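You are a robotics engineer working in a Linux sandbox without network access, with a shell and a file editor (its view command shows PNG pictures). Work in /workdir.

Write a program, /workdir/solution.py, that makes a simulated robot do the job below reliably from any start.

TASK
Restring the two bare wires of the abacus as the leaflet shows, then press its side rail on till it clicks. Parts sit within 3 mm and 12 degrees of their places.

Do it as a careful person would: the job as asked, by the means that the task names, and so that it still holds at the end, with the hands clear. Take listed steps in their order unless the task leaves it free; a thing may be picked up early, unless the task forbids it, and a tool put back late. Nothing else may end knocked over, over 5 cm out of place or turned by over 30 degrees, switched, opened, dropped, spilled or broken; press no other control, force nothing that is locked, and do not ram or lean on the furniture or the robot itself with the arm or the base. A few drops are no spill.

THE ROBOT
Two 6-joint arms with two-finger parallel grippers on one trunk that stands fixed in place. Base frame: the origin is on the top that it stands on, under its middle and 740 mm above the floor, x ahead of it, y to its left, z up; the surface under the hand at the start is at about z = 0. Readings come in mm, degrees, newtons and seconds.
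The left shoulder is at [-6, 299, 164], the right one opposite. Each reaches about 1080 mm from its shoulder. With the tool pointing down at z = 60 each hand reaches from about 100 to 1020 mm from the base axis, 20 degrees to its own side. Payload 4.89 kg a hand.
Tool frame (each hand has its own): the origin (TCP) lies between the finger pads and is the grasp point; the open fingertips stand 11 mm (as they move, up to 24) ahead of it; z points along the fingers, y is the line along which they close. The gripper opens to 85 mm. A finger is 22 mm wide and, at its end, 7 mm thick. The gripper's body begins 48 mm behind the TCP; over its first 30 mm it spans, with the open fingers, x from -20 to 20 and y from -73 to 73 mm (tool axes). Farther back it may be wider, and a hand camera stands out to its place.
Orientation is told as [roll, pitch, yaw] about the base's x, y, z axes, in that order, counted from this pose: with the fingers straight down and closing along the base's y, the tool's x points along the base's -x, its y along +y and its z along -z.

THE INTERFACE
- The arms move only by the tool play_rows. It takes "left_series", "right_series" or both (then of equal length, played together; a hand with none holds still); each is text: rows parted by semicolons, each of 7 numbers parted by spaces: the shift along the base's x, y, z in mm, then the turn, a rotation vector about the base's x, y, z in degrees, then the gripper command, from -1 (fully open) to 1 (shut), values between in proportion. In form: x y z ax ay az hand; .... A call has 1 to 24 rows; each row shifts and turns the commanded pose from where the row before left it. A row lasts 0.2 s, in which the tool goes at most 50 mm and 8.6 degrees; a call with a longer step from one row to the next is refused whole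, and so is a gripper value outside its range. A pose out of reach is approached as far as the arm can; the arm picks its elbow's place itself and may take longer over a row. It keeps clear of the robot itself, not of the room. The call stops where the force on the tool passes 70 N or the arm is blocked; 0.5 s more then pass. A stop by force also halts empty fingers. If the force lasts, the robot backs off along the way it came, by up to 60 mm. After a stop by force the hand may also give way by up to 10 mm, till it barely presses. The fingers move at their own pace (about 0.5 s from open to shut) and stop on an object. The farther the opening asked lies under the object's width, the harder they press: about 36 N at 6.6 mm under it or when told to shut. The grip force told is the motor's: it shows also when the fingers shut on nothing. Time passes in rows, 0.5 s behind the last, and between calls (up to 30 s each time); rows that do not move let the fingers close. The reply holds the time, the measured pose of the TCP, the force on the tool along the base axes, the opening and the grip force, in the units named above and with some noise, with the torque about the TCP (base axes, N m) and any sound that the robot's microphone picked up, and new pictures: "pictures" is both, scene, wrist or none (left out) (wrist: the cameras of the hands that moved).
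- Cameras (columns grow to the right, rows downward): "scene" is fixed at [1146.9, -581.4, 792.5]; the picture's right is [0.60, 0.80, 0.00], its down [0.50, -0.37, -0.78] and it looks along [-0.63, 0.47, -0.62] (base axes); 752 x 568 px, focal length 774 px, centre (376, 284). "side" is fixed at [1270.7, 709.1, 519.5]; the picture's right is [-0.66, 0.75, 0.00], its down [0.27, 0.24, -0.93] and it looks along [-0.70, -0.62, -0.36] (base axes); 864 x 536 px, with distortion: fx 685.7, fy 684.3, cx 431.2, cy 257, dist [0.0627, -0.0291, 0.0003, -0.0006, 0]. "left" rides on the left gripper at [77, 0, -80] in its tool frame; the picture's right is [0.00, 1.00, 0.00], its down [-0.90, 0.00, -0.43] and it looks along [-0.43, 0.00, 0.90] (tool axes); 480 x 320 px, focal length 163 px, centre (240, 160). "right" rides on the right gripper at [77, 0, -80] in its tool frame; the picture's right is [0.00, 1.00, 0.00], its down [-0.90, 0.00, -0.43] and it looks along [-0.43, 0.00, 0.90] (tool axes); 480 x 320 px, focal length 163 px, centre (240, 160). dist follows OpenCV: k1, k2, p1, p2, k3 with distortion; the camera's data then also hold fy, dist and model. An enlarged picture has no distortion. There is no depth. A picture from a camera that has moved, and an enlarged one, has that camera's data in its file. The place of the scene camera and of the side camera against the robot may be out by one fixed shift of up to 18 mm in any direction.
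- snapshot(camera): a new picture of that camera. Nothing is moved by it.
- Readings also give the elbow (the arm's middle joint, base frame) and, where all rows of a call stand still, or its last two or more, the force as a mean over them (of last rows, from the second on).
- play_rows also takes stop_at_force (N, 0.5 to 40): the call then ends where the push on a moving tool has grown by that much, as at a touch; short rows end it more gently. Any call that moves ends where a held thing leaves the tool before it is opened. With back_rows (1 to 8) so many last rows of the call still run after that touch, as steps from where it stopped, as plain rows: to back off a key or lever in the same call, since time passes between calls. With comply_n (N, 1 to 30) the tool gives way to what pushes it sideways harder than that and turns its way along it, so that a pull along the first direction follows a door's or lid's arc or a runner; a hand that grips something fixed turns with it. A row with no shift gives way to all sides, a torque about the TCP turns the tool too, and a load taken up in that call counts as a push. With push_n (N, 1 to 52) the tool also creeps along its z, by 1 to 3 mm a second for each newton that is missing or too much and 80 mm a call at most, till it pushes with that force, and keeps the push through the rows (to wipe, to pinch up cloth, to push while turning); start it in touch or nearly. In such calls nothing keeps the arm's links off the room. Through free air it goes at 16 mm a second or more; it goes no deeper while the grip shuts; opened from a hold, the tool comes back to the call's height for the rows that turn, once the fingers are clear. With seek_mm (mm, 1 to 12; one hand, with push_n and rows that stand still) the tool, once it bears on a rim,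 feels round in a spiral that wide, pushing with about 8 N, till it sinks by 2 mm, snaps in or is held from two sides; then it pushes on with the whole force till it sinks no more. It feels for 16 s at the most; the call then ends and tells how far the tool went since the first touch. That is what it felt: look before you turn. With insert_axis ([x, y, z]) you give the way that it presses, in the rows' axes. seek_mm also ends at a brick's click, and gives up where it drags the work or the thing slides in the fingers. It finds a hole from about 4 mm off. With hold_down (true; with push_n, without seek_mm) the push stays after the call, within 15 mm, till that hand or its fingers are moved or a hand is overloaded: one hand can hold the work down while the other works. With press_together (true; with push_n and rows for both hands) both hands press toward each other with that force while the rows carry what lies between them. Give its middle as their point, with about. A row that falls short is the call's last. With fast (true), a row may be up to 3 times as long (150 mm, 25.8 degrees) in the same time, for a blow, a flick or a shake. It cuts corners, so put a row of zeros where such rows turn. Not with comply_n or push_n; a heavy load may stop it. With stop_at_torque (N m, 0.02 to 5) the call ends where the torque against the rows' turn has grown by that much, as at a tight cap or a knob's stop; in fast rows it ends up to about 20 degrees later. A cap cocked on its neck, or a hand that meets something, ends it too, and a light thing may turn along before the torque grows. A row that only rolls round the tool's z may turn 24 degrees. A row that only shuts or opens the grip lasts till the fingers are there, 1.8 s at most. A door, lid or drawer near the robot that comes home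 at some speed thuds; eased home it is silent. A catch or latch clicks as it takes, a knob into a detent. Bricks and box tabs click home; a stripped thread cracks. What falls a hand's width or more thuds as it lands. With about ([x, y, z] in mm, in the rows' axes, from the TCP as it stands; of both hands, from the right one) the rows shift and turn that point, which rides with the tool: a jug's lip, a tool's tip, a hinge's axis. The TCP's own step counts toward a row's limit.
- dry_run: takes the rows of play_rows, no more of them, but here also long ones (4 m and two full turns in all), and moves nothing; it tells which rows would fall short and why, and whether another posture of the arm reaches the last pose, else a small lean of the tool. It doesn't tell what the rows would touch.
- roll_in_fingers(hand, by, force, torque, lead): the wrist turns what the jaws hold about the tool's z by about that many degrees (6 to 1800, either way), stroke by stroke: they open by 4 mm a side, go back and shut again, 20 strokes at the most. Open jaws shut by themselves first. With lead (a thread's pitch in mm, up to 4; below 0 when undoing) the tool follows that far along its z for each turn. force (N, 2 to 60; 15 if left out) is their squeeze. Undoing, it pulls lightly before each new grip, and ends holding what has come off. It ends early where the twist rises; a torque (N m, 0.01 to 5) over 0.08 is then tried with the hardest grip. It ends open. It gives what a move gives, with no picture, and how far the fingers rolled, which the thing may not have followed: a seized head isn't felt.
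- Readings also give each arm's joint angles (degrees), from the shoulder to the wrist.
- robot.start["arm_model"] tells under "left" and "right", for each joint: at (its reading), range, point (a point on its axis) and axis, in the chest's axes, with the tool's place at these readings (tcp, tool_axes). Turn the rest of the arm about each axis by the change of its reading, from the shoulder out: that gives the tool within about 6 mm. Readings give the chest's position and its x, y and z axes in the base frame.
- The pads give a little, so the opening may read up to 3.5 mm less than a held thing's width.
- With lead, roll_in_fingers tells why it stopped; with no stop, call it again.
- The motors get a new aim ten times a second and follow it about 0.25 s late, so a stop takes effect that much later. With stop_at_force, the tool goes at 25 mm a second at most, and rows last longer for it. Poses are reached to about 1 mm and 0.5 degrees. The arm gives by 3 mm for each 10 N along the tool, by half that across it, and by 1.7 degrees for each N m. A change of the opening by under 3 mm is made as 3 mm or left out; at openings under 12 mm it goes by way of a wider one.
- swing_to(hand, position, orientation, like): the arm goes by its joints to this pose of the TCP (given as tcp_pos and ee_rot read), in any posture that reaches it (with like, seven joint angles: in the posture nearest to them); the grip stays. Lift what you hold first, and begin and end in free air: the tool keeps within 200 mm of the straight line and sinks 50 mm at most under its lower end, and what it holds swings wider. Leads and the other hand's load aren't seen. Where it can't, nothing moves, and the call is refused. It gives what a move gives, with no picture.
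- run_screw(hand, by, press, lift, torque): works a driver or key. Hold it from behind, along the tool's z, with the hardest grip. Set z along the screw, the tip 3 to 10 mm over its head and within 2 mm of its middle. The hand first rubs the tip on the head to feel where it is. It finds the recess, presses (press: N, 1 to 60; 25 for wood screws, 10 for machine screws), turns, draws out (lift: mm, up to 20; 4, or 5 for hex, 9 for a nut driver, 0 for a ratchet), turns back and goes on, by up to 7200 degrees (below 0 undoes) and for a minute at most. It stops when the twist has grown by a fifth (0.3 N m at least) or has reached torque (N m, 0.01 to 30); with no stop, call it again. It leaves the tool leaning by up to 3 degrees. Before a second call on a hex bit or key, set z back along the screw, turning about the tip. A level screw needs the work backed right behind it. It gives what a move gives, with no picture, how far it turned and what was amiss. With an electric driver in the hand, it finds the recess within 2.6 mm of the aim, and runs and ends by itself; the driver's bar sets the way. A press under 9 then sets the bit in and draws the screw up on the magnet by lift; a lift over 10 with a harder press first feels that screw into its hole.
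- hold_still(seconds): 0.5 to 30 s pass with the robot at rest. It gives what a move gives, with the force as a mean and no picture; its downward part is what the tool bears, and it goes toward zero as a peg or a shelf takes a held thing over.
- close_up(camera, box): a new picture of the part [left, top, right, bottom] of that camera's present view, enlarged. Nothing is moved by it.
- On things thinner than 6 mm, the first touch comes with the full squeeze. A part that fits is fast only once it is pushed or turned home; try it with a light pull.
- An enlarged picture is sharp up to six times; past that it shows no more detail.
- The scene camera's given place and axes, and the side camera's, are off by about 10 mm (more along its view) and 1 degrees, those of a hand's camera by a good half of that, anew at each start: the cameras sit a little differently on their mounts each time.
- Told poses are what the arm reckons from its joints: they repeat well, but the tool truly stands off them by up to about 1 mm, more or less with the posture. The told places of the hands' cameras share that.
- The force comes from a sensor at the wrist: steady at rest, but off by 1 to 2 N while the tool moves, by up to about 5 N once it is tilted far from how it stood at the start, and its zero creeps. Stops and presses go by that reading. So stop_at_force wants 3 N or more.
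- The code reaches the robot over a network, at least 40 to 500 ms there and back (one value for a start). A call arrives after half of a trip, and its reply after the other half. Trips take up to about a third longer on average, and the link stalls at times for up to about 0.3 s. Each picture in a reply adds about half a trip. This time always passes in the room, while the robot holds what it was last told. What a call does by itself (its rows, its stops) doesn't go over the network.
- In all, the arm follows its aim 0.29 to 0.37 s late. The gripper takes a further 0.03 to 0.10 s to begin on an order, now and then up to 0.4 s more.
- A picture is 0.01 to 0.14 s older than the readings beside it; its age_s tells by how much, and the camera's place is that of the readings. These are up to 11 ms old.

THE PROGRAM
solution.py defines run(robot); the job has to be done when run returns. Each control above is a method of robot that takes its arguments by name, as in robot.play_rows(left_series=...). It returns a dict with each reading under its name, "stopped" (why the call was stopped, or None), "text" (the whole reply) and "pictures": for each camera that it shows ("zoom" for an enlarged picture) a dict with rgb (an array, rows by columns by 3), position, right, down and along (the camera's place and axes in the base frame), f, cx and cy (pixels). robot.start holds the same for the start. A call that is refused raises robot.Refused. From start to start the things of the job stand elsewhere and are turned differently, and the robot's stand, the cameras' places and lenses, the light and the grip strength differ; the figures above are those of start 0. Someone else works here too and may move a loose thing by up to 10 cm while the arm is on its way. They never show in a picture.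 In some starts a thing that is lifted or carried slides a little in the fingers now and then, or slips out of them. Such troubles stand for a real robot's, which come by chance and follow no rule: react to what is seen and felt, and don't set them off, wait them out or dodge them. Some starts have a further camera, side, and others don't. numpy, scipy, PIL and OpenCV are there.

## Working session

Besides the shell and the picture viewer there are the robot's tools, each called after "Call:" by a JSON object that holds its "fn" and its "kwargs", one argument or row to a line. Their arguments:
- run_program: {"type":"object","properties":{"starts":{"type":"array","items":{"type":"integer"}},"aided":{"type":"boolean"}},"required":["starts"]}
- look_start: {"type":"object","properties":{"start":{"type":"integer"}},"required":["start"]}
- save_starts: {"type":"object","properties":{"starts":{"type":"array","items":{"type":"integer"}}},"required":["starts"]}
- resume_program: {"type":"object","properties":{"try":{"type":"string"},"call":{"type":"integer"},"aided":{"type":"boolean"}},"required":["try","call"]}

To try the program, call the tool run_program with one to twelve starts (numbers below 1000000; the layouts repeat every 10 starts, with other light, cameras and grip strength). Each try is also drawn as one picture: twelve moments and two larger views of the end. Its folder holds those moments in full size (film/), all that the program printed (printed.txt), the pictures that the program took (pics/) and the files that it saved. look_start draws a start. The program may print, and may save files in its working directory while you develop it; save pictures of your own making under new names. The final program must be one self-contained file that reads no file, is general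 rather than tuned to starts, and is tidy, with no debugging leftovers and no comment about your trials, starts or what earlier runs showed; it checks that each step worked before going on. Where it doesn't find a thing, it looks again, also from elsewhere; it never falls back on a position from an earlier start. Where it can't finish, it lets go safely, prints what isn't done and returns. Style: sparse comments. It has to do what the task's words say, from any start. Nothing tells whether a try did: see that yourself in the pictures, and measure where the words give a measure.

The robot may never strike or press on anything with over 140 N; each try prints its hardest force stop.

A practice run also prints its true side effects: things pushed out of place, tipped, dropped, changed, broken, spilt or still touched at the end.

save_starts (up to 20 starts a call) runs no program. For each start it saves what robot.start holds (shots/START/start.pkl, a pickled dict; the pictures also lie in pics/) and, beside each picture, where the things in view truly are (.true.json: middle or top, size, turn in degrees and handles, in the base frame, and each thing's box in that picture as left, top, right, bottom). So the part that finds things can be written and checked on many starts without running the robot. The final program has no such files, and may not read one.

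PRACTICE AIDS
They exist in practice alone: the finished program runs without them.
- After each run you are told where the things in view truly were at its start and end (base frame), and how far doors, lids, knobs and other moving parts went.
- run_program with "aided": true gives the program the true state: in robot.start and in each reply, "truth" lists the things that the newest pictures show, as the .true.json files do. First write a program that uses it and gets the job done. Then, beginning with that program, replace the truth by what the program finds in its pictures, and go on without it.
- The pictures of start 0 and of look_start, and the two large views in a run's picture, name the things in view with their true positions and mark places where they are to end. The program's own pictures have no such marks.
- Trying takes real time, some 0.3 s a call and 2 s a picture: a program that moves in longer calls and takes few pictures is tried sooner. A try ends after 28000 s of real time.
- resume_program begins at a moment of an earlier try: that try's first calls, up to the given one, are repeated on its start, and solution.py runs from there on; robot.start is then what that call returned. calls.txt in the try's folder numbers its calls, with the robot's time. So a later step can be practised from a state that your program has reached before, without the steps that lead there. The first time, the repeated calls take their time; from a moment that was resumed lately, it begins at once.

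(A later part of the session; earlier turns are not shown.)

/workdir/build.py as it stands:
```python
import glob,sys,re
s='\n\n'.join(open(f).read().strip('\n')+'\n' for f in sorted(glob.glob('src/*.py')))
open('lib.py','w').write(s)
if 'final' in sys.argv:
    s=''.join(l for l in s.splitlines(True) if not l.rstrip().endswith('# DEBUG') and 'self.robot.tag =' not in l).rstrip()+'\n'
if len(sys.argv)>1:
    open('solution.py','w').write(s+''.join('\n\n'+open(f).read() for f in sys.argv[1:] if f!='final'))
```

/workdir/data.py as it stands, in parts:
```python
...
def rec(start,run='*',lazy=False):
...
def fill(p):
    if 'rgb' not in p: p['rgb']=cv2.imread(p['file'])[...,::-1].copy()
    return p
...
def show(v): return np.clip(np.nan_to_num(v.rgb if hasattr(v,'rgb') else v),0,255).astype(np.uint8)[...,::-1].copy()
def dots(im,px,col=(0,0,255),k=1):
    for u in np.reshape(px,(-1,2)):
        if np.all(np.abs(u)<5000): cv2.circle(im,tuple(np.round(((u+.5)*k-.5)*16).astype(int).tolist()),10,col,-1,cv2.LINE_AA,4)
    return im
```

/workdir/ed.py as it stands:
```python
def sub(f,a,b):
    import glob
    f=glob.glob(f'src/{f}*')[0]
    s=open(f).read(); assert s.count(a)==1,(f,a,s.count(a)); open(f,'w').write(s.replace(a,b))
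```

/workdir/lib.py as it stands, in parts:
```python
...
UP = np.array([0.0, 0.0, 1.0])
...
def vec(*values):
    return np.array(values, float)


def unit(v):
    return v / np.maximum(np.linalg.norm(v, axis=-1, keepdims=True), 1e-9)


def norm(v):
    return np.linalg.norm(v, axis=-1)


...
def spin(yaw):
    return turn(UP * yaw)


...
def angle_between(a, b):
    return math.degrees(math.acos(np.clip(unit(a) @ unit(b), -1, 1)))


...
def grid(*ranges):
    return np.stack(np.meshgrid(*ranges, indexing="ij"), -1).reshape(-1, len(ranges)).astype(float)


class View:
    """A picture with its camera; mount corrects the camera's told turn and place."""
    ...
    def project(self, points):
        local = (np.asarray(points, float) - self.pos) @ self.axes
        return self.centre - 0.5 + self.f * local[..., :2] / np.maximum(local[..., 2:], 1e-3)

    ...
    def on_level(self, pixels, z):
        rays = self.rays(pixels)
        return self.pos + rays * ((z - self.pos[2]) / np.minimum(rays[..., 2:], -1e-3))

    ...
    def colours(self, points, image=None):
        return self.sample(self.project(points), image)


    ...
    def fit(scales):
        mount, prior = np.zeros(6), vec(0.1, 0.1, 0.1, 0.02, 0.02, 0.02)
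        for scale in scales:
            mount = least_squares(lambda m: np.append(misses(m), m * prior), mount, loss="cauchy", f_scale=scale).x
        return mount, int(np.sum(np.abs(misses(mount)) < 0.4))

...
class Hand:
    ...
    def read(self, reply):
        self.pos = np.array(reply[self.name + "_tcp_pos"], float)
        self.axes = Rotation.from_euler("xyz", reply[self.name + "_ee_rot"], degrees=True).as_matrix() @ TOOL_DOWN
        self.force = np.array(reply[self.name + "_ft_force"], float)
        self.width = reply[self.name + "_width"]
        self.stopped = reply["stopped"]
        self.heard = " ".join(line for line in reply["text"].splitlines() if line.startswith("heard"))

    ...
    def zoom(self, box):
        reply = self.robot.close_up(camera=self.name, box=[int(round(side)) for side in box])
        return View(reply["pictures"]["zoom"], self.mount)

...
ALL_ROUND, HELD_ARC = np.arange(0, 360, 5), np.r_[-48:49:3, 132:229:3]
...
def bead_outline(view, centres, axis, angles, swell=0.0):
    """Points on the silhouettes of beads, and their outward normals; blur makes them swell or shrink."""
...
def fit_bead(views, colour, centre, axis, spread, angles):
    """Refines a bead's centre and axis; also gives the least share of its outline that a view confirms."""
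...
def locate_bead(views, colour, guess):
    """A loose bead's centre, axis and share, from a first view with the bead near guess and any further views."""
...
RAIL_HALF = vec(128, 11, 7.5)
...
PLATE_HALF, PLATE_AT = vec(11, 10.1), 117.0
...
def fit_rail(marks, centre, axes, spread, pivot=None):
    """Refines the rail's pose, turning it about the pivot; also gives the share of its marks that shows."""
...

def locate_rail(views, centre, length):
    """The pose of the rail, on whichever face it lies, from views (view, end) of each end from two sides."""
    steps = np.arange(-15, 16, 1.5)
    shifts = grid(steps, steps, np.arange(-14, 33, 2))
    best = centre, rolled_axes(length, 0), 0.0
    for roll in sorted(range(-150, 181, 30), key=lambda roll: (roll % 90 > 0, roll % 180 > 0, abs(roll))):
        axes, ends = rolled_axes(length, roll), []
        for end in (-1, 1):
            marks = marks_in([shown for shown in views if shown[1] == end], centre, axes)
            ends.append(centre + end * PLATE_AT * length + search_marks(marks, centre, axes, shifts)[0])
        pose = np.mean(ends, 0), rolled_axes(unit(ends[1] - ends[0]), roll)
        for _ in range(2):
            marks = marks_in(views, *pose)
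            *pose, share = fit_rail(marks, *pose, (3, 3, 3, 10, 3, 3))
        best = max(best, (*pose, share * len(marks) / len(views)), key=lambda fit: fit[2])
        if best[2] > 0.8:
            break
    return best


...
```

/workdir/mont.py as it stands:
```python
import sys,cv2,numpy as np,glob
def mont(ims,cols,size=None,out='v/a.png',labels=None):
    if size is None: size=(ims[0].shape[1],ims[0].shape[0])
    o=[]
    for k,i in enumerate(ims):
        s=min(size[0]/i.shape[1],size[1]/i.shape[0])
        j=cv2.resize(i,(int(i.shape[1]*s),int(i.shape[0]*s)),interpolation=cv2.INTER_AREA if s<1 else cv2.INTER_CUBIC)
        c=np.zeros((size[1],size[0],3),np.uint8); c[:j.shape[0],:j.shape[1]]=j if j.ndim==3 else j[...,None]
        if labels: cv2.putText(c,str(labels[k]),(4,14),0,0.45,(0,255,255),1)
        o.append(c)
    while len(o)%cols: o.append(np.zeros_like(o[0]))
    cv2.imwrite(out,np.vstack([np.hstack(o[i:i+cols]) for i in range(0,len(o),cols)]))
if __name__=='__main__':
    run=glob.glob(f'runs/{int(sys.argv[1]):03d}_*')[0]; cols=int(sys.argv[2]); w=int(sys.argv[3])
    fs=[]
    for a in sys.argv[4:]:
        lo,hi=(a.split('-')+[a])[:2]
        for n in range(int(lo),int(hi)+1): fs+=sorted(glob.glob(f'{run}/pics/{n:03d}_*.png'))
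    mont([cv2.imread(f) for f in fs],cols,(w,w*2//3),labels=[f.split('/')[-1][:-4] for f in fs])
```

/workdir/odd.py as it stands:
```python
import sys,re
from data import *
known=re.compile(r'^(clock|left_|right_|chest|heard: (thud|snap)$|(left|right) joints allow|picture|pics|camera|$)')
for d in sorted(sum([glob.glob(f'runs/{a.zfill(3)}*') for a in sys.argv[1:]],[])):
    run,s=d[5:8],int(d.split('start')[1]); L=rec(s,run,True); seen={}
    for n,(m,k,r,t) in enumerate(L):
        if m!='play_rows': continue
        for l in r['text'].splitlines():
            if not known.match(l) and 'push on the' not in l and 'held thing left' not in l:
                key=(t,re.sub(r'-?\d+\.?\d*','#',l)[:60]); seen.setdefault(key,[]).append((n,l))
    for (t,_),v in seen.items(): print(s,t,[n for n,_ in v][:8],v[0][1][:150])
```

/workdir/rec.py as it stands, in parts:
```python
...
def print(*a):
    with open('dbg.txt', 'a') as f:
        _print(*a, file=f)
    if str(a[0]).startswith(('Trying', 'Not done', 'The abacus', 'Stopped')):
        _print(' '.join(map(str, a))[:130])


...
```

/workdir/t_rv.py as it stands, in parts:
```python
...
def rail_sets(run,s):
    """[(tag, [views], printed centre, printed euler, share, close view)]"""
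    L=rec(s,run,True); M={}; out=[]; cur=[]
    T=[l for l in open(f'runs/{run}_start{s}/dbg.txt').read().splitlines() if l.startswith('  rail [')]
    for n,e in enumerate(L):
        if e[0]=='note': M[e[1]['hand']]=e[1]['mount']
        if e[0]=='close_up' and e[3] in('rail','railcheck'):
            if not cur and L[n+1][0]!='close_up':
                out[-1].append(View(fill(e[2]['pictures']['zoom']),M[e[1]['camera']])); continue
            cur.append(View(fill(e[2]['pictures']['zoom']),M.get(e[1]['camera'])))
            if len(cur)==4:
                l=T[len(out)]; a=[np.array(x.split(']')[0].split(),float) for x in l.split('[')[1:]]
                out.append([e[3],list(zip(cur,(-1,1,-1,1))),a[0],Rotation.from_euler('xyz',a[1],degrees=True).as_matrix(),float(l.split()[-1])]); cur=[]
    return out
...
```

```bash
cd /workdir && grep -h -B7 -A3 "grip missed" runs/023_start*/dbg.txt | cut -c1-190; python3 odd.py 023 | cut -c1-200
```

```text
gauge right [-0.01  0.09 -0.14  0.42 -0.12  0.6 ] [504.98  79.88  -0.    90.13] [1.   0.86 0.93 1.   0.99]
  raw [ 494.1 -194.4   17. ] tilt 5
  sight light [ 494.3 -194.4   16.1] tilt 0 share 1.00 last 1.00
  raw [ 494.2 -194.4   16.7] tilt 2
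  sight light [ 494.5 -194.4   16.1] tilt 0 share 1.00 last 1.00
  plan right 0 [ 0. -0.  0.] [ 0.   0.  19.3]
  grip [0.5 0.  0.3] 15.6 [0.4 1.4 0.5]
Trying again: the grip missed
survey [ 5.04975769e+02  7.98817853e+01 -4.39317045e-03  9.01294748e+01] 1.0 [526. 420.   0.   0.] 0.83 [('d', 590, 342, 0), ('l', 462, -150, 0), ('l', 602, -228, 0), ('l', 494, -136, 0), ('
gauge left [ 0.05 -0.03  0.17  0.09  0.78 -0.56] [ 5.0494e+02  7.9290e+01 -1.0000e-02  8.9820e+01] [1.   0.84 0.94 1.   0.97]
  count 0.08
--
STEP str 1 2
  raw [581.1  60.2   4.5] tilt 6
  sight dark [581.1  59.8   6. ] tilt 0 share 1.00 last 1.00
  raw [581.   58.9   8.9] tilt 43
  sight dark [580.7  58.    8.9] tilt 43 share 0.56 last 0.67
  plan right -68 [26. 10. -0.] [-0.   0.  21.3]
  grip [ 1.3 -0.7  4.6] 18.9 [ 1.5 -5.  10.4]
Trying again: the grip missed
survey [ 5.05030130e+02 -1.19605719e+02 -3.02783287e-02  8.96599277e+01] 1.0 [578.  314.    0.  -88.2] 0.82 [('d', 580, 62, 0), ('l', 430, 224, 0), ('d', 480, 26, 14)]
gauge left [ 0.23 -0.04 -0.17  1.21  1.58 -1.18] [ 5.0483e+02 -1.2133e+02 -3.0000e-02  9.0090e+01] [1.   0.76 0.89 0.9  1.  ]
  count 0.04
--
STEP str 0 3
  raw [ 412.7 -420.8   17.2] tilt 4
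  sight light [ 413.  -420.8   16.1] tilt 0 share 1.00 last 1.00
  raw [ 412.4 -420.1   17.8] tilt 2
  sight light [ 413.2 -420.1   16.1] tilt 0 share 0.28 last 1.00
  plan right 0 [ 0. -0.  0.] [ 0.   0.  19.3]
  grip [0.3 0.9 0.2] 15.1 [-0.3 -0.1  0. ]
Trying again: the grip missed
survey [ 5.05377993e+02 -1.20445865e+02 -2.80381067e-02  9.01082986e+01] 1.0 [524.  236.    0.   16.8] 0.81 [('d', 610, 152, 0), ('d', 530, 62, 0), ('l', 602, 38, 0), ('l', 510, 126, 0), ('l
gauge left [-0.08  0.03 -0.09  0.16  0.81  0.22] [ 5.0538e+02 -1.1958e+02  1.0000e-02  9.0090e+01] [0.99 0.89 0.84 0.99 0.99]
  count 0.0
100 seat [392] stopped in row 21 (left hand): the force on the tool changed by as much as was asked; the commanded pose now lies on the row's line, as far along as t
100 press [403] stopped in row 15 (left hand): the force on the tool changed by as much as was asked; the commanded pose now lies on the row's line, as far along as t
101 seat [396] stopped in row 21 (left hand): the force on the tool changed by as much as was asked; the commanded pose now lies on the row's line, as far along as t
101 press [407] stopped in row 15 (left hand): the force on the tool changed by as much as was asked; the commanded pose now lies on the row's line, as far along as t
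102 lay [318] stopped in row 13 (right hand): the force on the tool changed by as much as was asked; the commanded pose now lies on the row's line, as far along as 
102 seat [407] stopped in row 20 (right hand): the force on the tool changed by as much as was asked; the commanded pose now lies on the row's line, as far along as 
102 press [418] stopped in row 16 (right hand): the force on the tool changed by as much as was asked; the commanded pose now lies on the row's line, as far along as 
103 lay [327] stopped in row 12 (right hand): the force on the tool changed by as much as was asked; the commanded pose now lies on the row's line, as far along as 
103 rail [367] the left upper arm leant on something, up to 5 N
103 seat [383, 387, 395, 402, 411, 420] stopped in row 12 (left hand): the force on the tool changed by as much as was asked; the commanded pose now lies on the row's line, as far along as t
103 lay [424] stopped in row 12 (left hand): the force on the tool changed by as much as was asked; the commanded pose now lies on the row's line, as far along as t
103 seat [487] stopped in row 17 (right hand): the force on the tool changed by as much as was asked; the commanded pose now lies on the row's line, as far along as 
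103 press [498] stopped in row 15 (right hand): the force on the tool changed by as much as was asked; the commanded pose now lies on the row's line, as far along as 
104 pick [88] stopped in row 16 (right hand): the force on the tool changed by as much as was asked; the commanded pose now lies on the row's line, as far along as 
104 lay [259] stopped in row 12 (right hand): the force on the tool changed by as much as was asked; the commanded pose now lies on the row's line, as far along as 
104 lay [362] stopped in row 13 (left hand): the force on the tool changed by as much as was asked; the commanded pose now lies on the row's line, as far along as t
104 seat [421] stopped in row 20 (right hand): the force on the tool changed by as much as was asked; the commanded pose now lies on the row's line, as far along as 
104 press [432] stopped in row 15 (right hand): the force on the tool changed by as much as was asked; the commanded pose now lies on the row's line, as far along as 
105 pick [318, 320] the left upper arm leant on something, up to 8 N
105 seat [361] stopped in row 17 (left hand): the force on the tool changed by as much as was asked; the commanded pose now lies on the row's line, as far along as t
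105 press [372] stopped in row 16 (left hand): the force on the tool changed by as much as was asked; the commanded pose now lies on the row's line, as far along as t
107 seat [412] stopped in row 21 (right hand): the force on the tool changed by as much as was asked; the commanded pose now lies on the row's line, as far along as 
107 press [423] stopped in row 14 (right hand): the force on the tool changed by as much as was asked; the commanded pose now lies on the row's line, as far along as 
108 pick [357, 359, 362] the left upper arm leant on something, up to 8 N
108 lay [367] stopped in row 12 (left hand): the force on the tool changed by as much as was asked; the commanded pose now lies on the row's line, as far along as t
108 seat [409] stopped in row 20 (left hand): the force on the tool changed by as much as was asked; the commanded pose now lies on the row's line, as far along as t
108 press [420] stopped in row 16 (left hand): the force on the tool changed by as much as was asked; the commanded pose now lies on the row's line, as far along as t
109 seat [411] stopped in row 20 (left hand): the force on the tool changed by as much as was asked; the commanded pose now lies on the row's line, as far along as t
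109 press [422] stopped in row 15 (left hand): the force on the tool changed by as much as was asked; the commanded pose now lies on the row's line, as far along as t
```

```bash
cd /workdir && python3 t_rv.py 023 106 2 4 6 8 && grep -A1 "grip missed" runs/023_start107/dbg.txt | cut -c1-420
```

```text
rail [561.1 323.5  18.8] 0.4
rail [566.3 323.9  27.9] 0.49
rail [556.  326.8  16.2] 0.33
rail [556.5 326.   19.8] 0.47
Trying again: the grip missed
survey [ 5.05377993e+02 -1.20445865e+02 -2.80381067e-02  9.01082986e+01] 1.0 [524.  236.    0.   16.8] 0.81 [('d', 610, 152, 0), ('d', 530, 62, 0), ('l', 602, 38, 0), ('l', 510, 126, 0), ('l', 560, -340, 0), ('l', 486, -382, 0), ('l', 626, -396, 0), ('l', 558, -396, 0), ('d', 494, -450, 3), ('l', 686, -96, 5), ('d', 556, -452, 7), ('d', 480, 26, 15)]
```

View /workdir/v/a.png

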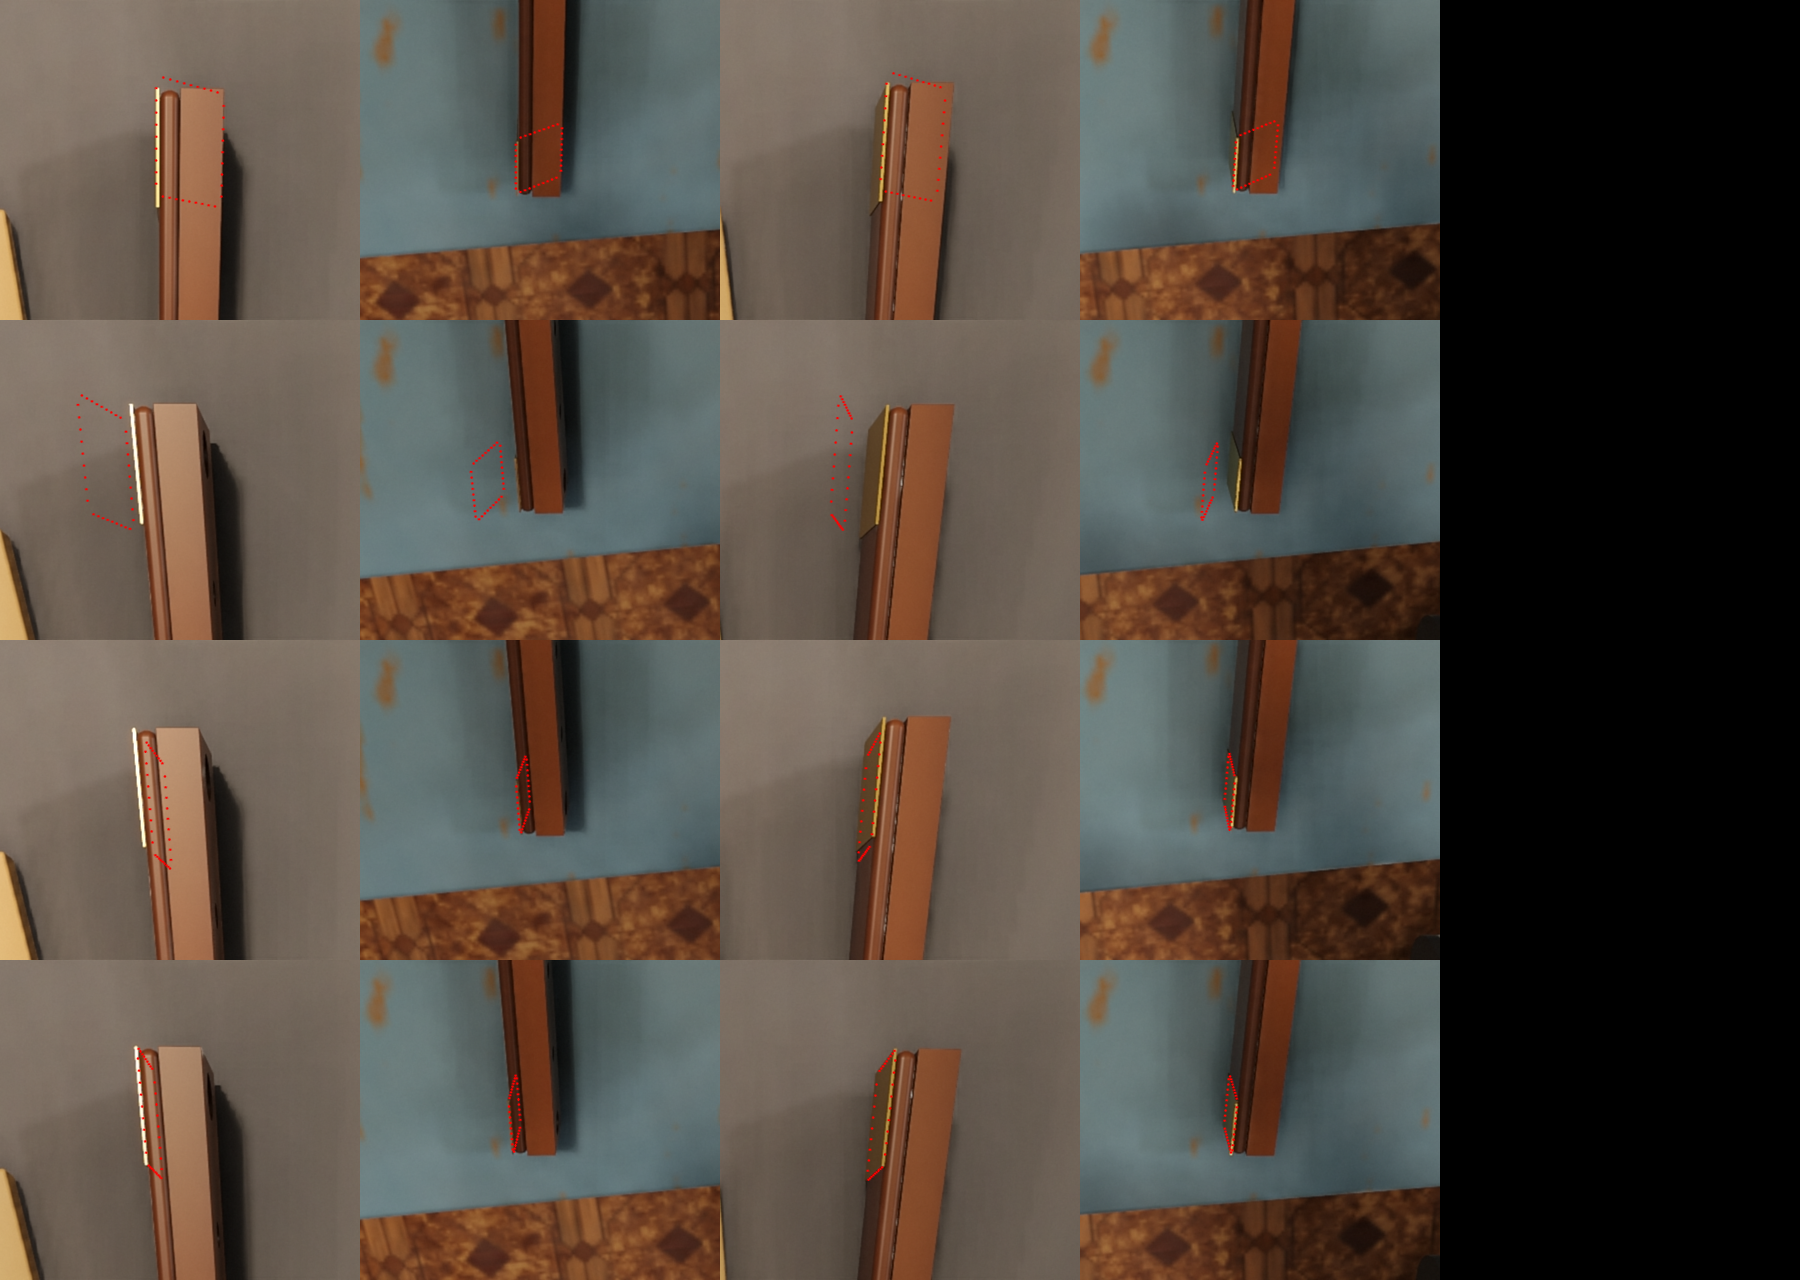

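```bash
cd /workdir && grep -h -i "grip" runs/016_start*/dbg.txt | head; cat > t_side.py <<'E'
from t_rv import *
R=rail_sets('023',106)
c=vec(556,327,18); ax=spin(84)
def ortho(v,c,ax,end,z,ppm=8):
    P=grid(np.arange(90,140,1/ppm)*end,np.arange(-16,16,1/ppm),[z]).reshape(50*ppm,32*ppm,3)
    return show(v.colours(c+P@ax.T))
if __name__=='__main__':
    rows=[]
    for end in(-1,1):
        ims=[]
        for k in (2,4,8):
            for v,e in R[k][1]:
                if e==end:
                    p=c+end*PLATE_AT*ax[:,0]; print(k,end,v.pos.round(),(unit(v.pos-p)@ax).round(2),round(v.f/norm(v.pos-p),2))
                    im=ortho(v,c,ax,end,11+(3 if (end*ax[1,0]<0) else -3)); ims.append(im)
        rows.append(np.hstack(ims))
    cv2.imwrite('v/a.png',np.vstack(rows))
E
python3 t_side.py
```

```text
  grip [ 0.2 -0.4  0.7] 22.1 [0.  0.2 0.4]
  grip [ 0.5 -0.9  1.2] 15.1 [ 2.7  0.2 -0.4]
  grip [-0.4  0.2 -0.5] 22.1 [ 0.1 -0.7  2.8]
  grip [-0.6  0.1  0.1] 22.1 [0.1 0.3 0.8]
  grip [0.  0.7 0.3] 15.1 [-0.7  0.8  2.7]
  grip [-0.4 -0.2  0.3] 22.1 [2.3 0.8 0.1]
2 -1 [551. 285. 321.] [0.24 0.   0.97] 3.09
2 -1 [592. 280. 320.] [ 0.24 -0.13  0.96] 3.02
4 -1 [505. 289. 320.] [0.24 0.15 0.96] 3.03
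4 -1 [615. 277. 320.] [ 0.23 -0.2   0.95] 3.01
8 -1 [506. 289. 320.] [0.23 0.15 0.96] 3.01
8 -1 [616. 279. 320.] [ 0.24 -0.2   0.95] 2.98
2 1 [551. 285. 321.] [-0.46  0.    0.89] 2.82
2 1 [593. 280. 320.] [-0.47 -0.12  0.88] 2.8
4 1 [505. 289. 320.] [-0.46  0.13  0.88] 2.8
4 1 [615. 277. 320.] [-0.46 -0.18  0.87] 2.78
8 1 [506. 289. 320.] [-0.46  0.13  0.88] 2.8
8 1 [615. 279. 320.] [-0.46 -0.18  0.87] 2.78
```

View /workdir/v/a.png

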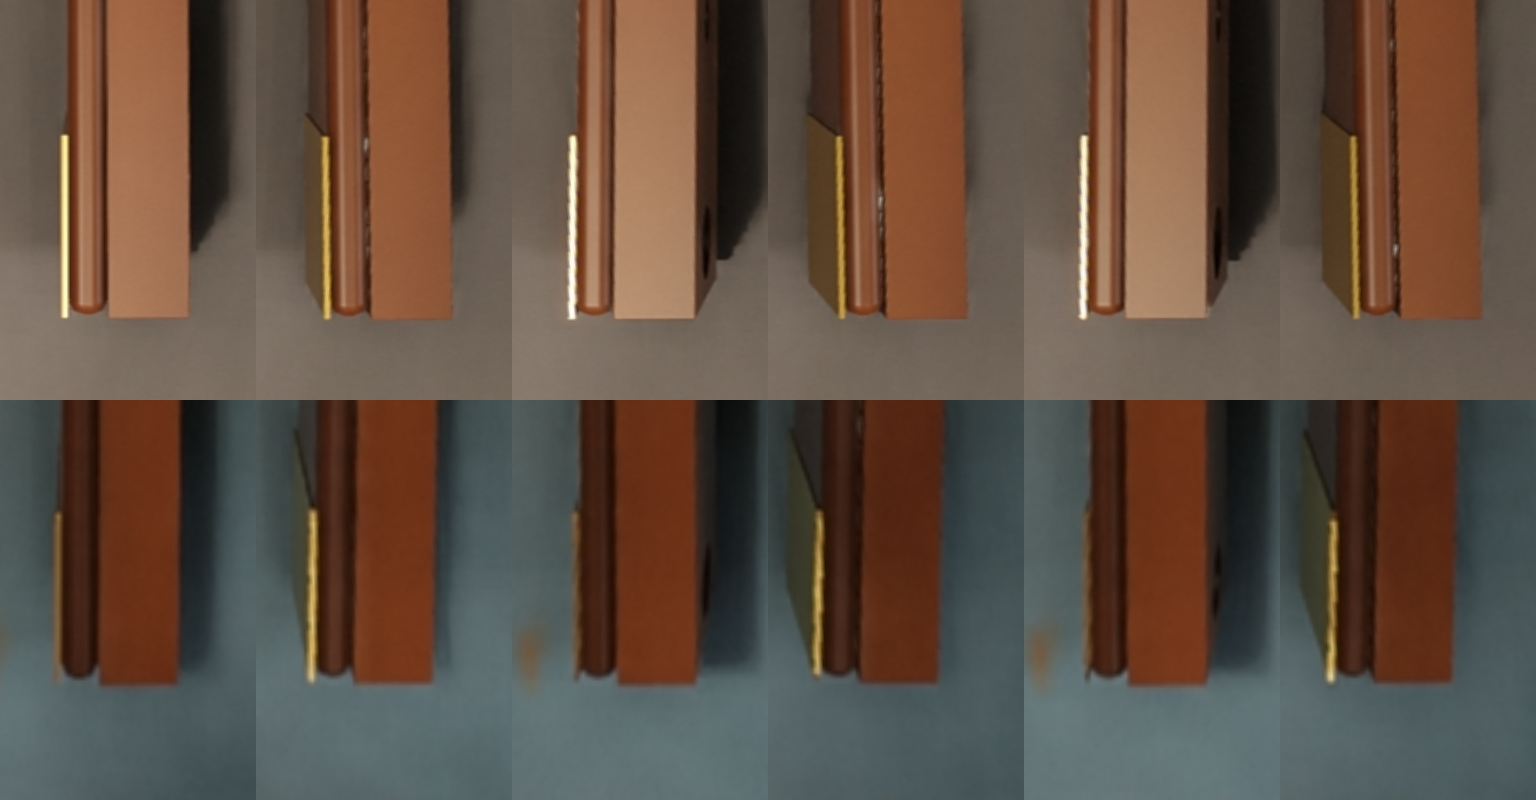

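```bash
cd /workdir && cp -r src v/src_023 && cat > e3.py <<'E'
from ed import sub
sub('37','''def face_outline(''','''def wood_cue(inner, outer):
    step = inner - outer
    return (step[..., 0] - step[..., 1]) / 12


def face_outline(''')
sub('37','''def marks_in(views, centre, axes):
    """Of views (view, end), those that face the plates or the holes, as (outline, view, end)."""
    fronts = [unit(view.pos - centre - end * PLATE_AT * axes[:, 0]) @ axes[:, 2] for view, end in views]
    return [(plate_outline if front > 0 else hole_outline, *shown) for front, shown in zip(fronts, views) if abs(front) > 0.17]
''','''def side_outline(view, centre, axes, spots, outward):
    """Like face_outline, for the side that is turned to the view; spots are (along, up, out)."""
    side = np.sign((view.pos - centre) @ axes[:, 1])
    return face_outline(view, centre, axes[:, [0, 2, 1]] * [1, 1, side], np.array(spots), np.array(outward))


def flank_outline(view, centre, axes, end):
    """The edges of the flat part of the rail's side, near one end."""
    length, out, half = RAIL_HALF
    spots = [(end * x, z, out) for z in (-half, FLANK_TOP) for x in np.linspace(92, length - 2, 10)]
    spots += [(end * length, z, out) for z in np.linspace(1 - half, FLANK_TOP - 1, 10)]
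    return *side_outline(view, centre, axes, spots, np.repeat([(0, -1), (0, 1), (end, 0)], 10, 0)), wood_cue


def plate_side_outline(view, centre, axes, end):
    """The line along which a plate, seen edge on, lies on the wood."""
    spots = [(end * PLATE_AT + x, RAIL_HALF[2], PLATE_HALF[1]) for x in range(-9, 10, 2)]
    return *side_outline(view, centre, axes, spots, [(0, -1)] * 10), brass_cue


def marks_in(views, centre, axes):
    """What the views (view, end) show of the rail, as (outline, view, end)."""
    marks = []
    for view, end in views:
        _, side, front = (view.pos - centre) @ axes
        facing_it = [plate_outline if front > 0 else hole_outline]
        marks += [(outline, view, end) for outline in (facing_it if 2 * abs(front) > abs(side) else [flank_outline, plate_side_outline])]
    return marks
''')
sub('37','''RAIL_SEAT = 182.0''','''FLANK_TOP = 2.5
RAIL_SEAT = 182.0''')
sub('37','''    if not marks:
        return centre, axes, 0.0
    p, shares''','''    p, shares''')
sub('37','''            marks = marks_in(views, *pose)
            *pose, share = fit_rail(marks, *pose, (3, 3, 3, 10, 3, 3))
        best = max(best, (*pose, share * len(marks) / len(views)), key=lambda fit: fit[2])''','''            *pose, share = fit_rail(marks_in(views, *pose), *pose, (3, 3, 3, 10, 3, 3))
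        best = max(best, (*pose, share), key=lambda fit: fit[2])''')
E
python3 e3.py && python3 build.py && cat > t_r2.py <<'E'
from t_rv import *
import inspect,lib
from multiprocessing import Pool
code=inspect.getsource(lib.locate_rail).replace("        if best[2] > 0.8:\n            break\n","        ALL.append((roll,share,pose))\n").replace('locate_rail','locate_all')
ALL=[]; exec(code)
def roll_of(ax): return math.degrees(math.atan2(ax[2,1],ax[2,2]))
def one(a):
    run,s=a; out=[]
    try: R=rail_sets(run,s)
    except Exception as e: return f'{run} {s} {e!r}'
    for k,r in enumerate(R):
        if r[0]=='railcheck' and (k<len(R)-1 and r[4]>.6): continue
        ALL.clear(); V=r[1]
        a,b=(V[i][0].on_level(vec(240,160),20 if r[0]=='rail' else 182) for i in (0,1))
        c=(a+b)/2; l=unit(b-a)
        if r[0]=='railcheck': c=vec(505,round(c[1]/10)*10,182); l=vec(0,np.sign(l[1]),0)
        best=locate_all(V,c,l)
        side=max([x[1] for x in ALL if 60<abs(roll_of(x[2][1]))<120]+[0]); flat=max([x[1] for x in ALL if not 60<abs(roll_of(x[2][1]))<120]+[0])
        out.append('%s %d %d %-9s was %4.0f %.2f | now %s roll %4.0f side %.2f flat %.2f'%(run,s,k,r[0],roll_of(r[3]),r[4],best[0].round(1),roll_of(best[1]),side,flat))
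    return '\n'.join(out)
if __name__=='__main__':
    S=[(a.split(':')[0],int(s)) for a in sys.argv[1:] for s in a.split(':')[1].split(',')]
    with Pool(2) as p:
        for r in p.imap(one,S): print(r,flush=True)
E
time python3 t_r2.py 023:106,103,100,101,102,104,105,107,108,109
```

```text
023 106 0 rail      was    0 0.81 | now [576.2 319.3  17.1] roll    0 side 0.19 flat 0.81
023 106 1 railcheck was  -44 0.28 | now [ 507.8 -119.8  164.9] roll   92 side 0.40 flat 0.22
023 106 2 rail      was  -38 0.40 | now [556.5 325.8  19.3] roll   89 side 1.00 flat 0.51
023 106 3 railcheck was  -41 0.24 | now [ 506.9 -113.8  179.6] roll  -54 side 0.24 flat 0.27
023 106 4 rail      was  110 0.49 | now [556.3 325.8  18.9] roll   90 side 0.95 flat 0.31
023 106 5 railcheck was  -55 0.23 | now [ 501.4 -119.4  168.1] roll   86 side 0.27 flat 0.24
023 106 6 rail      was   92 0.33 | now [554.2 324.8  16.6] roll   96 side 0.80 flat 0.32
023 106 7 railcheck was  -40 0.26 | now [ 501.1 -119.6  168.1] roll   86 side 0.26 flat 0.23
023 106 8 rail      was   90 0.47 | now [556.7 326.   19.4] roll   88 side 0.98 flat 0.33
023 106 9 railcheck was  147 0.24 | now [ 505.5 -123.1  170.5] roll  -91 side 0.29 flat 0.25
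023 106 10 rail      was  107 0.47 | now [556.5 325.9  19.4] roll   88 side 0.98 flat 0.33
023 103 0 rail      was  -27 0.67 | now [543.6 304.9  13.4] roll  -30 side 0.36 flat 0.90
023 103 1 railcheck was   -3 0.28 | now [ 504.8 -119.1  170.1] roll   95 side 0.31 flat 0.27
023 103 2 rail      was   -0 0.90 | now [ 408.1 -113.     9.3] roll   -0 side 0.47 flat 0.90
023 103 4 railcheck was    0 0.92 | now [ 504.6 -120.2  183.2] roll    0 side 0.27 flat 0.92
023 100 0 rail      was   -0 0.85 | now [525.2 418.6  26.8] roll   -1 side 0.44 flat 0.87
023 100 2 railcheck was    0 0.75 | now [505.3  78.3 183.5] roll    0 side 0.40 flat 0.75
023 101 0 rail      was    9 0.76 | now [505.  493.6  17.8] roll    9 side 0.50 flat 0.78
023 101 2 railcheck was   -0 0.85 | now [504.3  80.9 183.4] roll   -0 side 0.45 flat 0.85
023 102 0 rail      was   -0 0.87 | now [525.4 218.   27.5] roll   -0 side 0.56 flat 0.87
023 102 2 railcheck was   -0 0.98 | now [ 505.3 -121.6  183.7] roll   -0 side 0.41 flat 0.98
023 104 0 rail      was   -4 0.75 | now [629.  292.   17.7] roll   -5 side 0.30 flat 0.75
023 104 1 railcheck was  -26 0.30 | now [ 506.7 -124.8  175.5] roll  -39 side 0.28 flat 0.33
023 104 2 rail      was   -0 0.79 | now [408.6 -80.9   9. ] roll   -0 side 0.32 flat 0.79
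023 104 4 railcheck was    0 0.71 | now [ 505.  -119.7  183.1] roll   -0 side 0.45 flat 0.71
023 105 0 rail      was   -2 0.78 | now [427.9 377.   19.7] roll   -2 side 0.47 flat 0.78
023 105 2 railcheck was   -0 0.71 | now [505.5  79.1 182.6] roll   -0 side 0.48 flat 0.70
023 107 0 rail      was    1 0.88 | now [523.9 233.7  24.1] roll    1 side 0.27 flat 0.88
023 107 2 railcheck was    0 0.67 | now [ 505.2 -119.1  182.7] roll   -1 side 0.43 flat 0.68
023 108 0 rail      was   -1 0.80 | now [583.1 546.1   9. ] roll   -1 side 0.53 flat 0.80
023 108 2 railcheck was    1 0.88 | now [504.  128.4 183.5] roll    1 side 0.39 flat 0.88
023 109 0 rail      was   12 0.81 | now [510.  319.4  18.7] roll   12 side 0.36 flat 0.81
023 109 2 railcheck was   -1 0.85 | now [ 506.1 -117.9  183.2] roll   -1 side 0.41 flat 0.85
real	0m46.057s
user	1m14.839s
sys	0m13.106s
```

```bash
cd /workdir && cat > t_b2.py <<'E'
from data import *
from lib import *
import sys
from multiprocessing import Pool
def looks(run,s):
    L=rec(s,run,True); Z=[]; M={}
    for e in L:
        if e[0]=='note': M[e[1]['hand']]=e[1]['mount']
        if e[3]=='pick' and e[0]=='close_up': Z.append((e,M[e[1]['camera']]))
    T=open(f'runs/{run}_start{s}/dbg.txt').read().splitlines(); out=[]; k=0
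    for i,l in enumerate(T):
        if l.startswith('  sight'):
            k+=1
            if T[i-2].startswith('  sight') and not T[i-4].startswith('  sight'):
                c=np.array(T[i-2][T[i-2].index('[')+1:T[i-2].index(']')].split(),float)
                out.append((l.split()[1],c,[View(fill(e[2]['pictures']['zoom']),m) for e,m in Z[k-2:k]],T[i-1].strip(),l[l.index('tilt'):],' | '.join(x.strip()[:26] for x in T[i+2:i+4])))
    return out
def one(a):
    out=[]
    for col,c,V,raw,l,nxt in looks(*a):
        centre,axis,share=locate_bead(V,col,c)
        tilt=angle_between(axis*np.sign(axis[2]),UP)
        flats=[]
        for z in (6.05,16.05):
            g=V[0].on_level(V[0].project(centre),z)
            cc,_,sh=fit_bead(V,col,g,UP,(2,2,1,1,1),ALL_ROUND); flats.append(sh)
        if tilt>14 or share<0.6: out.append('%s %d %-5s %s tilt %2.0f free %.2f flat %s | %s'%(*a,col,centre.round(),tilt,share,np.round(flats,2),nxt))
    return '\n'.join(out)
if __name__=='__main__':
    S=[(a.split(':')[0],int(s)) for a in sys.argv[1:] for s in a.split(':')[1].split(',')]
    with Pool(2) as p:
        for r in p.imap(one,S): 
            if r: print(r,flush=True)
E
time python3 t_b2.py 022:90,91,92,93,94,95,96,97,98,99 023:100,101,102,103,104,105,106,107,108,109
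```

```text
022 90 light [ 494. -194.   17.] tilt  1 free 0.50 flat [0.07 0.54] | grip [0.7 0.7 0.2] 24.3 [  | wires [-0.19  0.18  0.   -
022 90 light [ 492. -136.   17.] tilt  0 free 0.56 flat [0.07 0.49] | grip [0.6 0.4 0.1] 24.3 [- | wires [ 0.17  0.11 -0.   -
022 90 light [ 600. -228.   18.] tilt  1 free 0.60 flat [0.06 0.5 ] | grip [-0.4  0.1  1.1] 24.0 | wires [ 0.02 -0.59  0.    
022 90 light [ 558. -138.   17.] tilt  1 free 0.47 flat [0.06 0.47] | grip [ 0.2 -0.5  0.7] 24.3 | wires [-0.15  0.09  0.    
022 91 light [487. 285.  15.] tilt  6 free 0.00 flat [0. 0.] | survey [5.04489159e+02 7.9 | count 0.04
022 91 dark  [497. 241.   4.] tilt 42 free 0.43 flat [0.53 0.32] | survey [5.04489159e+02 7.9 | count 0.08
022 91 dark  [496. 241.   4.] tilt 46 free 0.40 flat [0.39 0.24] | grip [ 0.6 -0.7  0.2] 24.0 | wires [-0.15 -0.41 -0.   -
022 93 light [ 491. -394.   28.] tilt  2 free 0.00 flat [0. 0.] | survey [ 5.04084936e+02 -1 | gauge left [ 0.09  0.09 -0
022 93 light [ 441. -540.    4.] tilt  3 free 0.53 flat [0.29 0.04] | grip [ 0.5  0.9 -0.2] 22.8 | wires [-0.2  -0.19 -0.    
022 93 dark  [ 495. -451.   14.] tilt  1 free 0.35 flat [0.25 0.33] | survey [ 5.04236780e+02 -1 | count 0.0
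022 93 light [677. 154.  13.] tilt 89 free 0.82 flat [0.15 0.21] | grip [-0.2  0.1  1.5] 22.3 | lay [-0.68  0.01  0.74] [6
022 94 light [ 275. -171.    3.] tilt 71 free 0.31 flat [0.11 0.14] | sight light [546.3  71.8   | raw [546.5  68.7  13. ] ti
022 98 light [674. 426.  11.] tilt 45 free 0.97 flat [0.17 0.12] | grip [-0.1  0.3 -0.2] 22.4 | lay [0.   0.18 0.98] [649.
022 99 light [ 559. -338.   17.] tilt  1 free 0.50 flat [0.06 0.43] | grip [-0.1 -0.5  1.2] 24.5 | wires [-0.09 -0.04  0.    
022 99 dark  [ 495. -452.   17.] tilt  2 free 0.39 flat [0.4  0.31] | survey [ 5.05601214e+02 -1 | gauge left [-0.06  0.02 -0
022 99 light [473. 149.  17.] tilt  1 free 0.60 flat [0.1  0.62] | grip [-0.1 -0.3 -0.6] 24.0 | wires [-0.02  0.19 -0.    
022 99 dark  [626. 155.   5.] tilt  1 free 0.01 flat [0. 0.] | survey [ 5.05290307e+02 -1 | count 0.04
022 99 light [702.  29.   8.] tilt  1 free 0.47 flat [0.4  0.12] | grip [-0.   0.7 -0.3] 22.8 | wires [ 0.16  0.37  0.   -
023 101 light [ 556. -195.   18.] tilt  1 free 0.54 flat [0.06 0.47] | grip [ 1.1 -0.5  0.5] 24.3 | wires [0.1  0.19 0.   0.  
023 101 dark  [495. 242.   5.] tilt 50 free 0.31 flat [0.33 0.47] | grip [ 0.1 -0.3  1.3] 24.0 | wires [-0.24 -0.04  0.    
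023 101 light [ 655. -370.   11.] tilt  2 free 0.00 flat [0. 0.] | survey [5.05243323e+02 7.9 | count 0.0
023 102 dark  [598.  40.   5.] tilt 40 free 0.58 flat [0.47 0.4 ] | grip [-0.3 -0.1  0.7] 22.8 | lay [ 0.09 -0.01  1.  ] [4
023 103 light [677. 154.  13.] tilt 89 free 0.89 flat [0.19 0.17] | grip [-0.3  0.2 -0.3] 23.0 | lay [-0.56 -0.18  0.81] [6
023 104 light [505. 122.  15.] tilt  1 free 0.56 flat [0.18 0.43] | grip [-0.4 -0.9  0. ] 22.6 | wires [ 0.01  0.13 -0.   -
023 104 light [547.  69.  13.] tilt 60 free 0.85 flat [0.08 0.11] | grip [0.3 0.1 0.1] 22.6 [0 | lay [0.42 0.   0.91] [ 407
023 105 dark  [ 472. -236.   16.] tilt  4 free 0.60 flat [0.36 0.58] | grip [-0.1  0.7  0.7] 23.6 | wires [-0.07  0.14 -0.    
023 106 dark  [581.  59.   9.] tilt 44 free 0.57 flat [0.49 0.56] | grip [ 1.3 -0.7  4.6] 18.9 | Trying again: the grip mis
023 107 light [ 493. -336.   16.] tilt  2 free 0.22 flat [0.11 0.25] | grip [-0.4  0.7 -0.5] 24.5 | wires [ 0.09  0.02 -0.    
023 107 light [ 412. -420.   18.] tilt  2 free 0.28 flat [0.07 0.33] | grip [0.3 0.9 0.2] 15.1 [- | Trying again: the grip mis
023 107 dark  [ 496. -451.   15.] tilt  2 free 0.60 flat [0.21 0.57] | grip [ 1.1 -0.2  0.8] 24.5 | wires [-0.36 -0.36  0.    
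023 107 light [686. -96.   7.] tilt  3 free 0.40 flat [0.42 0.06] | grip [-0.4  0.8  0.4] 24.5 | wires [-0.19  0.07 -0.    
023 108 light [ 391. -282.    7.] tilt  3 free 0.38 flat [0.31 0.22] | grip [ 0.9 -0.2  0.2] 22.4 | wires [ 0.34 -0.01  0.    
023 108 light [ 625. -150.   17.] tilt  4 free 0.43 flat [0.11 0.42] | grip [ 0.  -0.2  0.6] 24.0 | wires [-0.41  0.16 -0.    
023 108 light [673. 424.  12.] tilt 45 free 0.96 flat [0.14 0.15] | grip [ 0.2 -0.4  0.8] 22.4 | lay [-0.    0.31  0.95] [6
023 108 light [633. 255.   8.] tilt  1 free 0.35 flat [0.29 0.17] | grip [-0.1  0.3 -1.2] 22.4 | wires [ 0.05 -0.12  0.   -
023 109 light [ 492. -394.   25.] tilt  1 free 0.00 flat [0. 0.] | survey [ 5.05464039e+02 -1 | gauge left [ 0.21 -0.03  0
real	0m41.219s
user	1m20.192s
sys	0m0.792s
```

```bash
cd /workdir && cat > t_b3.py <<'E'
from t_b2 import *
ims=[]
for run,s in (('022',91),('023',101),('023',102),('023',106),('022',93),('023',104),('023',108),('022',98)):
    for col,c,V,raw,l,nxt in looks(run,s):
        if int(raw.split()[-1])<20: continue
        centre,axis,share=locate_bead(V,col,c)
        t=fit_bead(V[-1:],col,centre,axis,(2,2,.1,1,1),ALL_ROUND)
        fl=[fit_bead(V[-1:],col,V[-1].on_level(V[-1].project(centre),z),UP,(2,2,.1,1,1),ALL_ROUND) for z in (6.05,16.05)]
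        f1=[fit_bead(V[:1],col,V[0].on_level(V[0].project(centre),z),UP,(2,2,.1,1,1),ALL_ROUND) for z in (6.05,16.05)]
        print(run,s,col,centre.round(),'tilt %.0f free %.2f last tilted %.2f flat %.2f %.2f'%(angle_between(axis*np.sign(axis[2]),UP),share,t[2],fl[0][2],fl[1][2]),'gap',[round(norm((a[0]-b[0])[:2]),1) for a,b in zip(fl,f1)],'first flat %.2f'%f1[0][2])
        if col=='dark':
            im=dots(dots(show(V[-1]),V[-1].project(bead_outline(V[-1],t[0],t[1],ALL_ROUND)[0])),V[-1].project(bead_outline(V[-1],fl[0][0],UP,ALL_ROUND)[0]),(0,255,0))
            ims.append(cv2.resize(im[60:260,140:340],None,fx=1.5,fy=1.5))
cv2.imwrite('v/a.png',np.hstack(ims))
E
python3 t_b3.py
```

```text
022 91 dark [497. 241.   4.] tilt 42 free 0.43 last tilted 0.40 flat 0.78 0.44 gap [np.float64(0.9), np.float64(5.0)] first flat 0.96
023 102 dark [598.  40.   5.] tilt 40 free 0.58 last tilted 0.71 flat 0.93 0.51 gap [np.float64(0.9), np.float64(3.6)] first flat 1.00
023 106 dark [581.  59.   9.] tilt 44 free 0.57 last tilted 0.67 flat 0.89 0.54 gap [np.float64(0.8), np.float64(2.8)] first flat 1.00
022 93 light [677. 154.  13.] tilt 89 free 0.82 last tilted 0.86 flat 0.44 0.50 gap [np.float64(4.5), np.float64(0.7)] first flat 0.22
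023 104 light [547.  69.  13.] tilt 60 free 0.85 last tilted 0.96 flat 0.14 0.14 gap [np.float64(2.0), np.float64(4.7)] first flat 0.19
023 108 light [673. 424.  12.] tilt 45 free 0.96 last tilted 1.00 flat 0.19 0.18 gap [np.float64(1.0), np.float64(0.7)] first flat 0.28
022 98 light [674. 426.  11.] tilt 45 free 0.97 last tilted 1.00 flat 0.14 0.11 gap [np.float64(0.7), np.float64(1.9)] first flat 0.31
```

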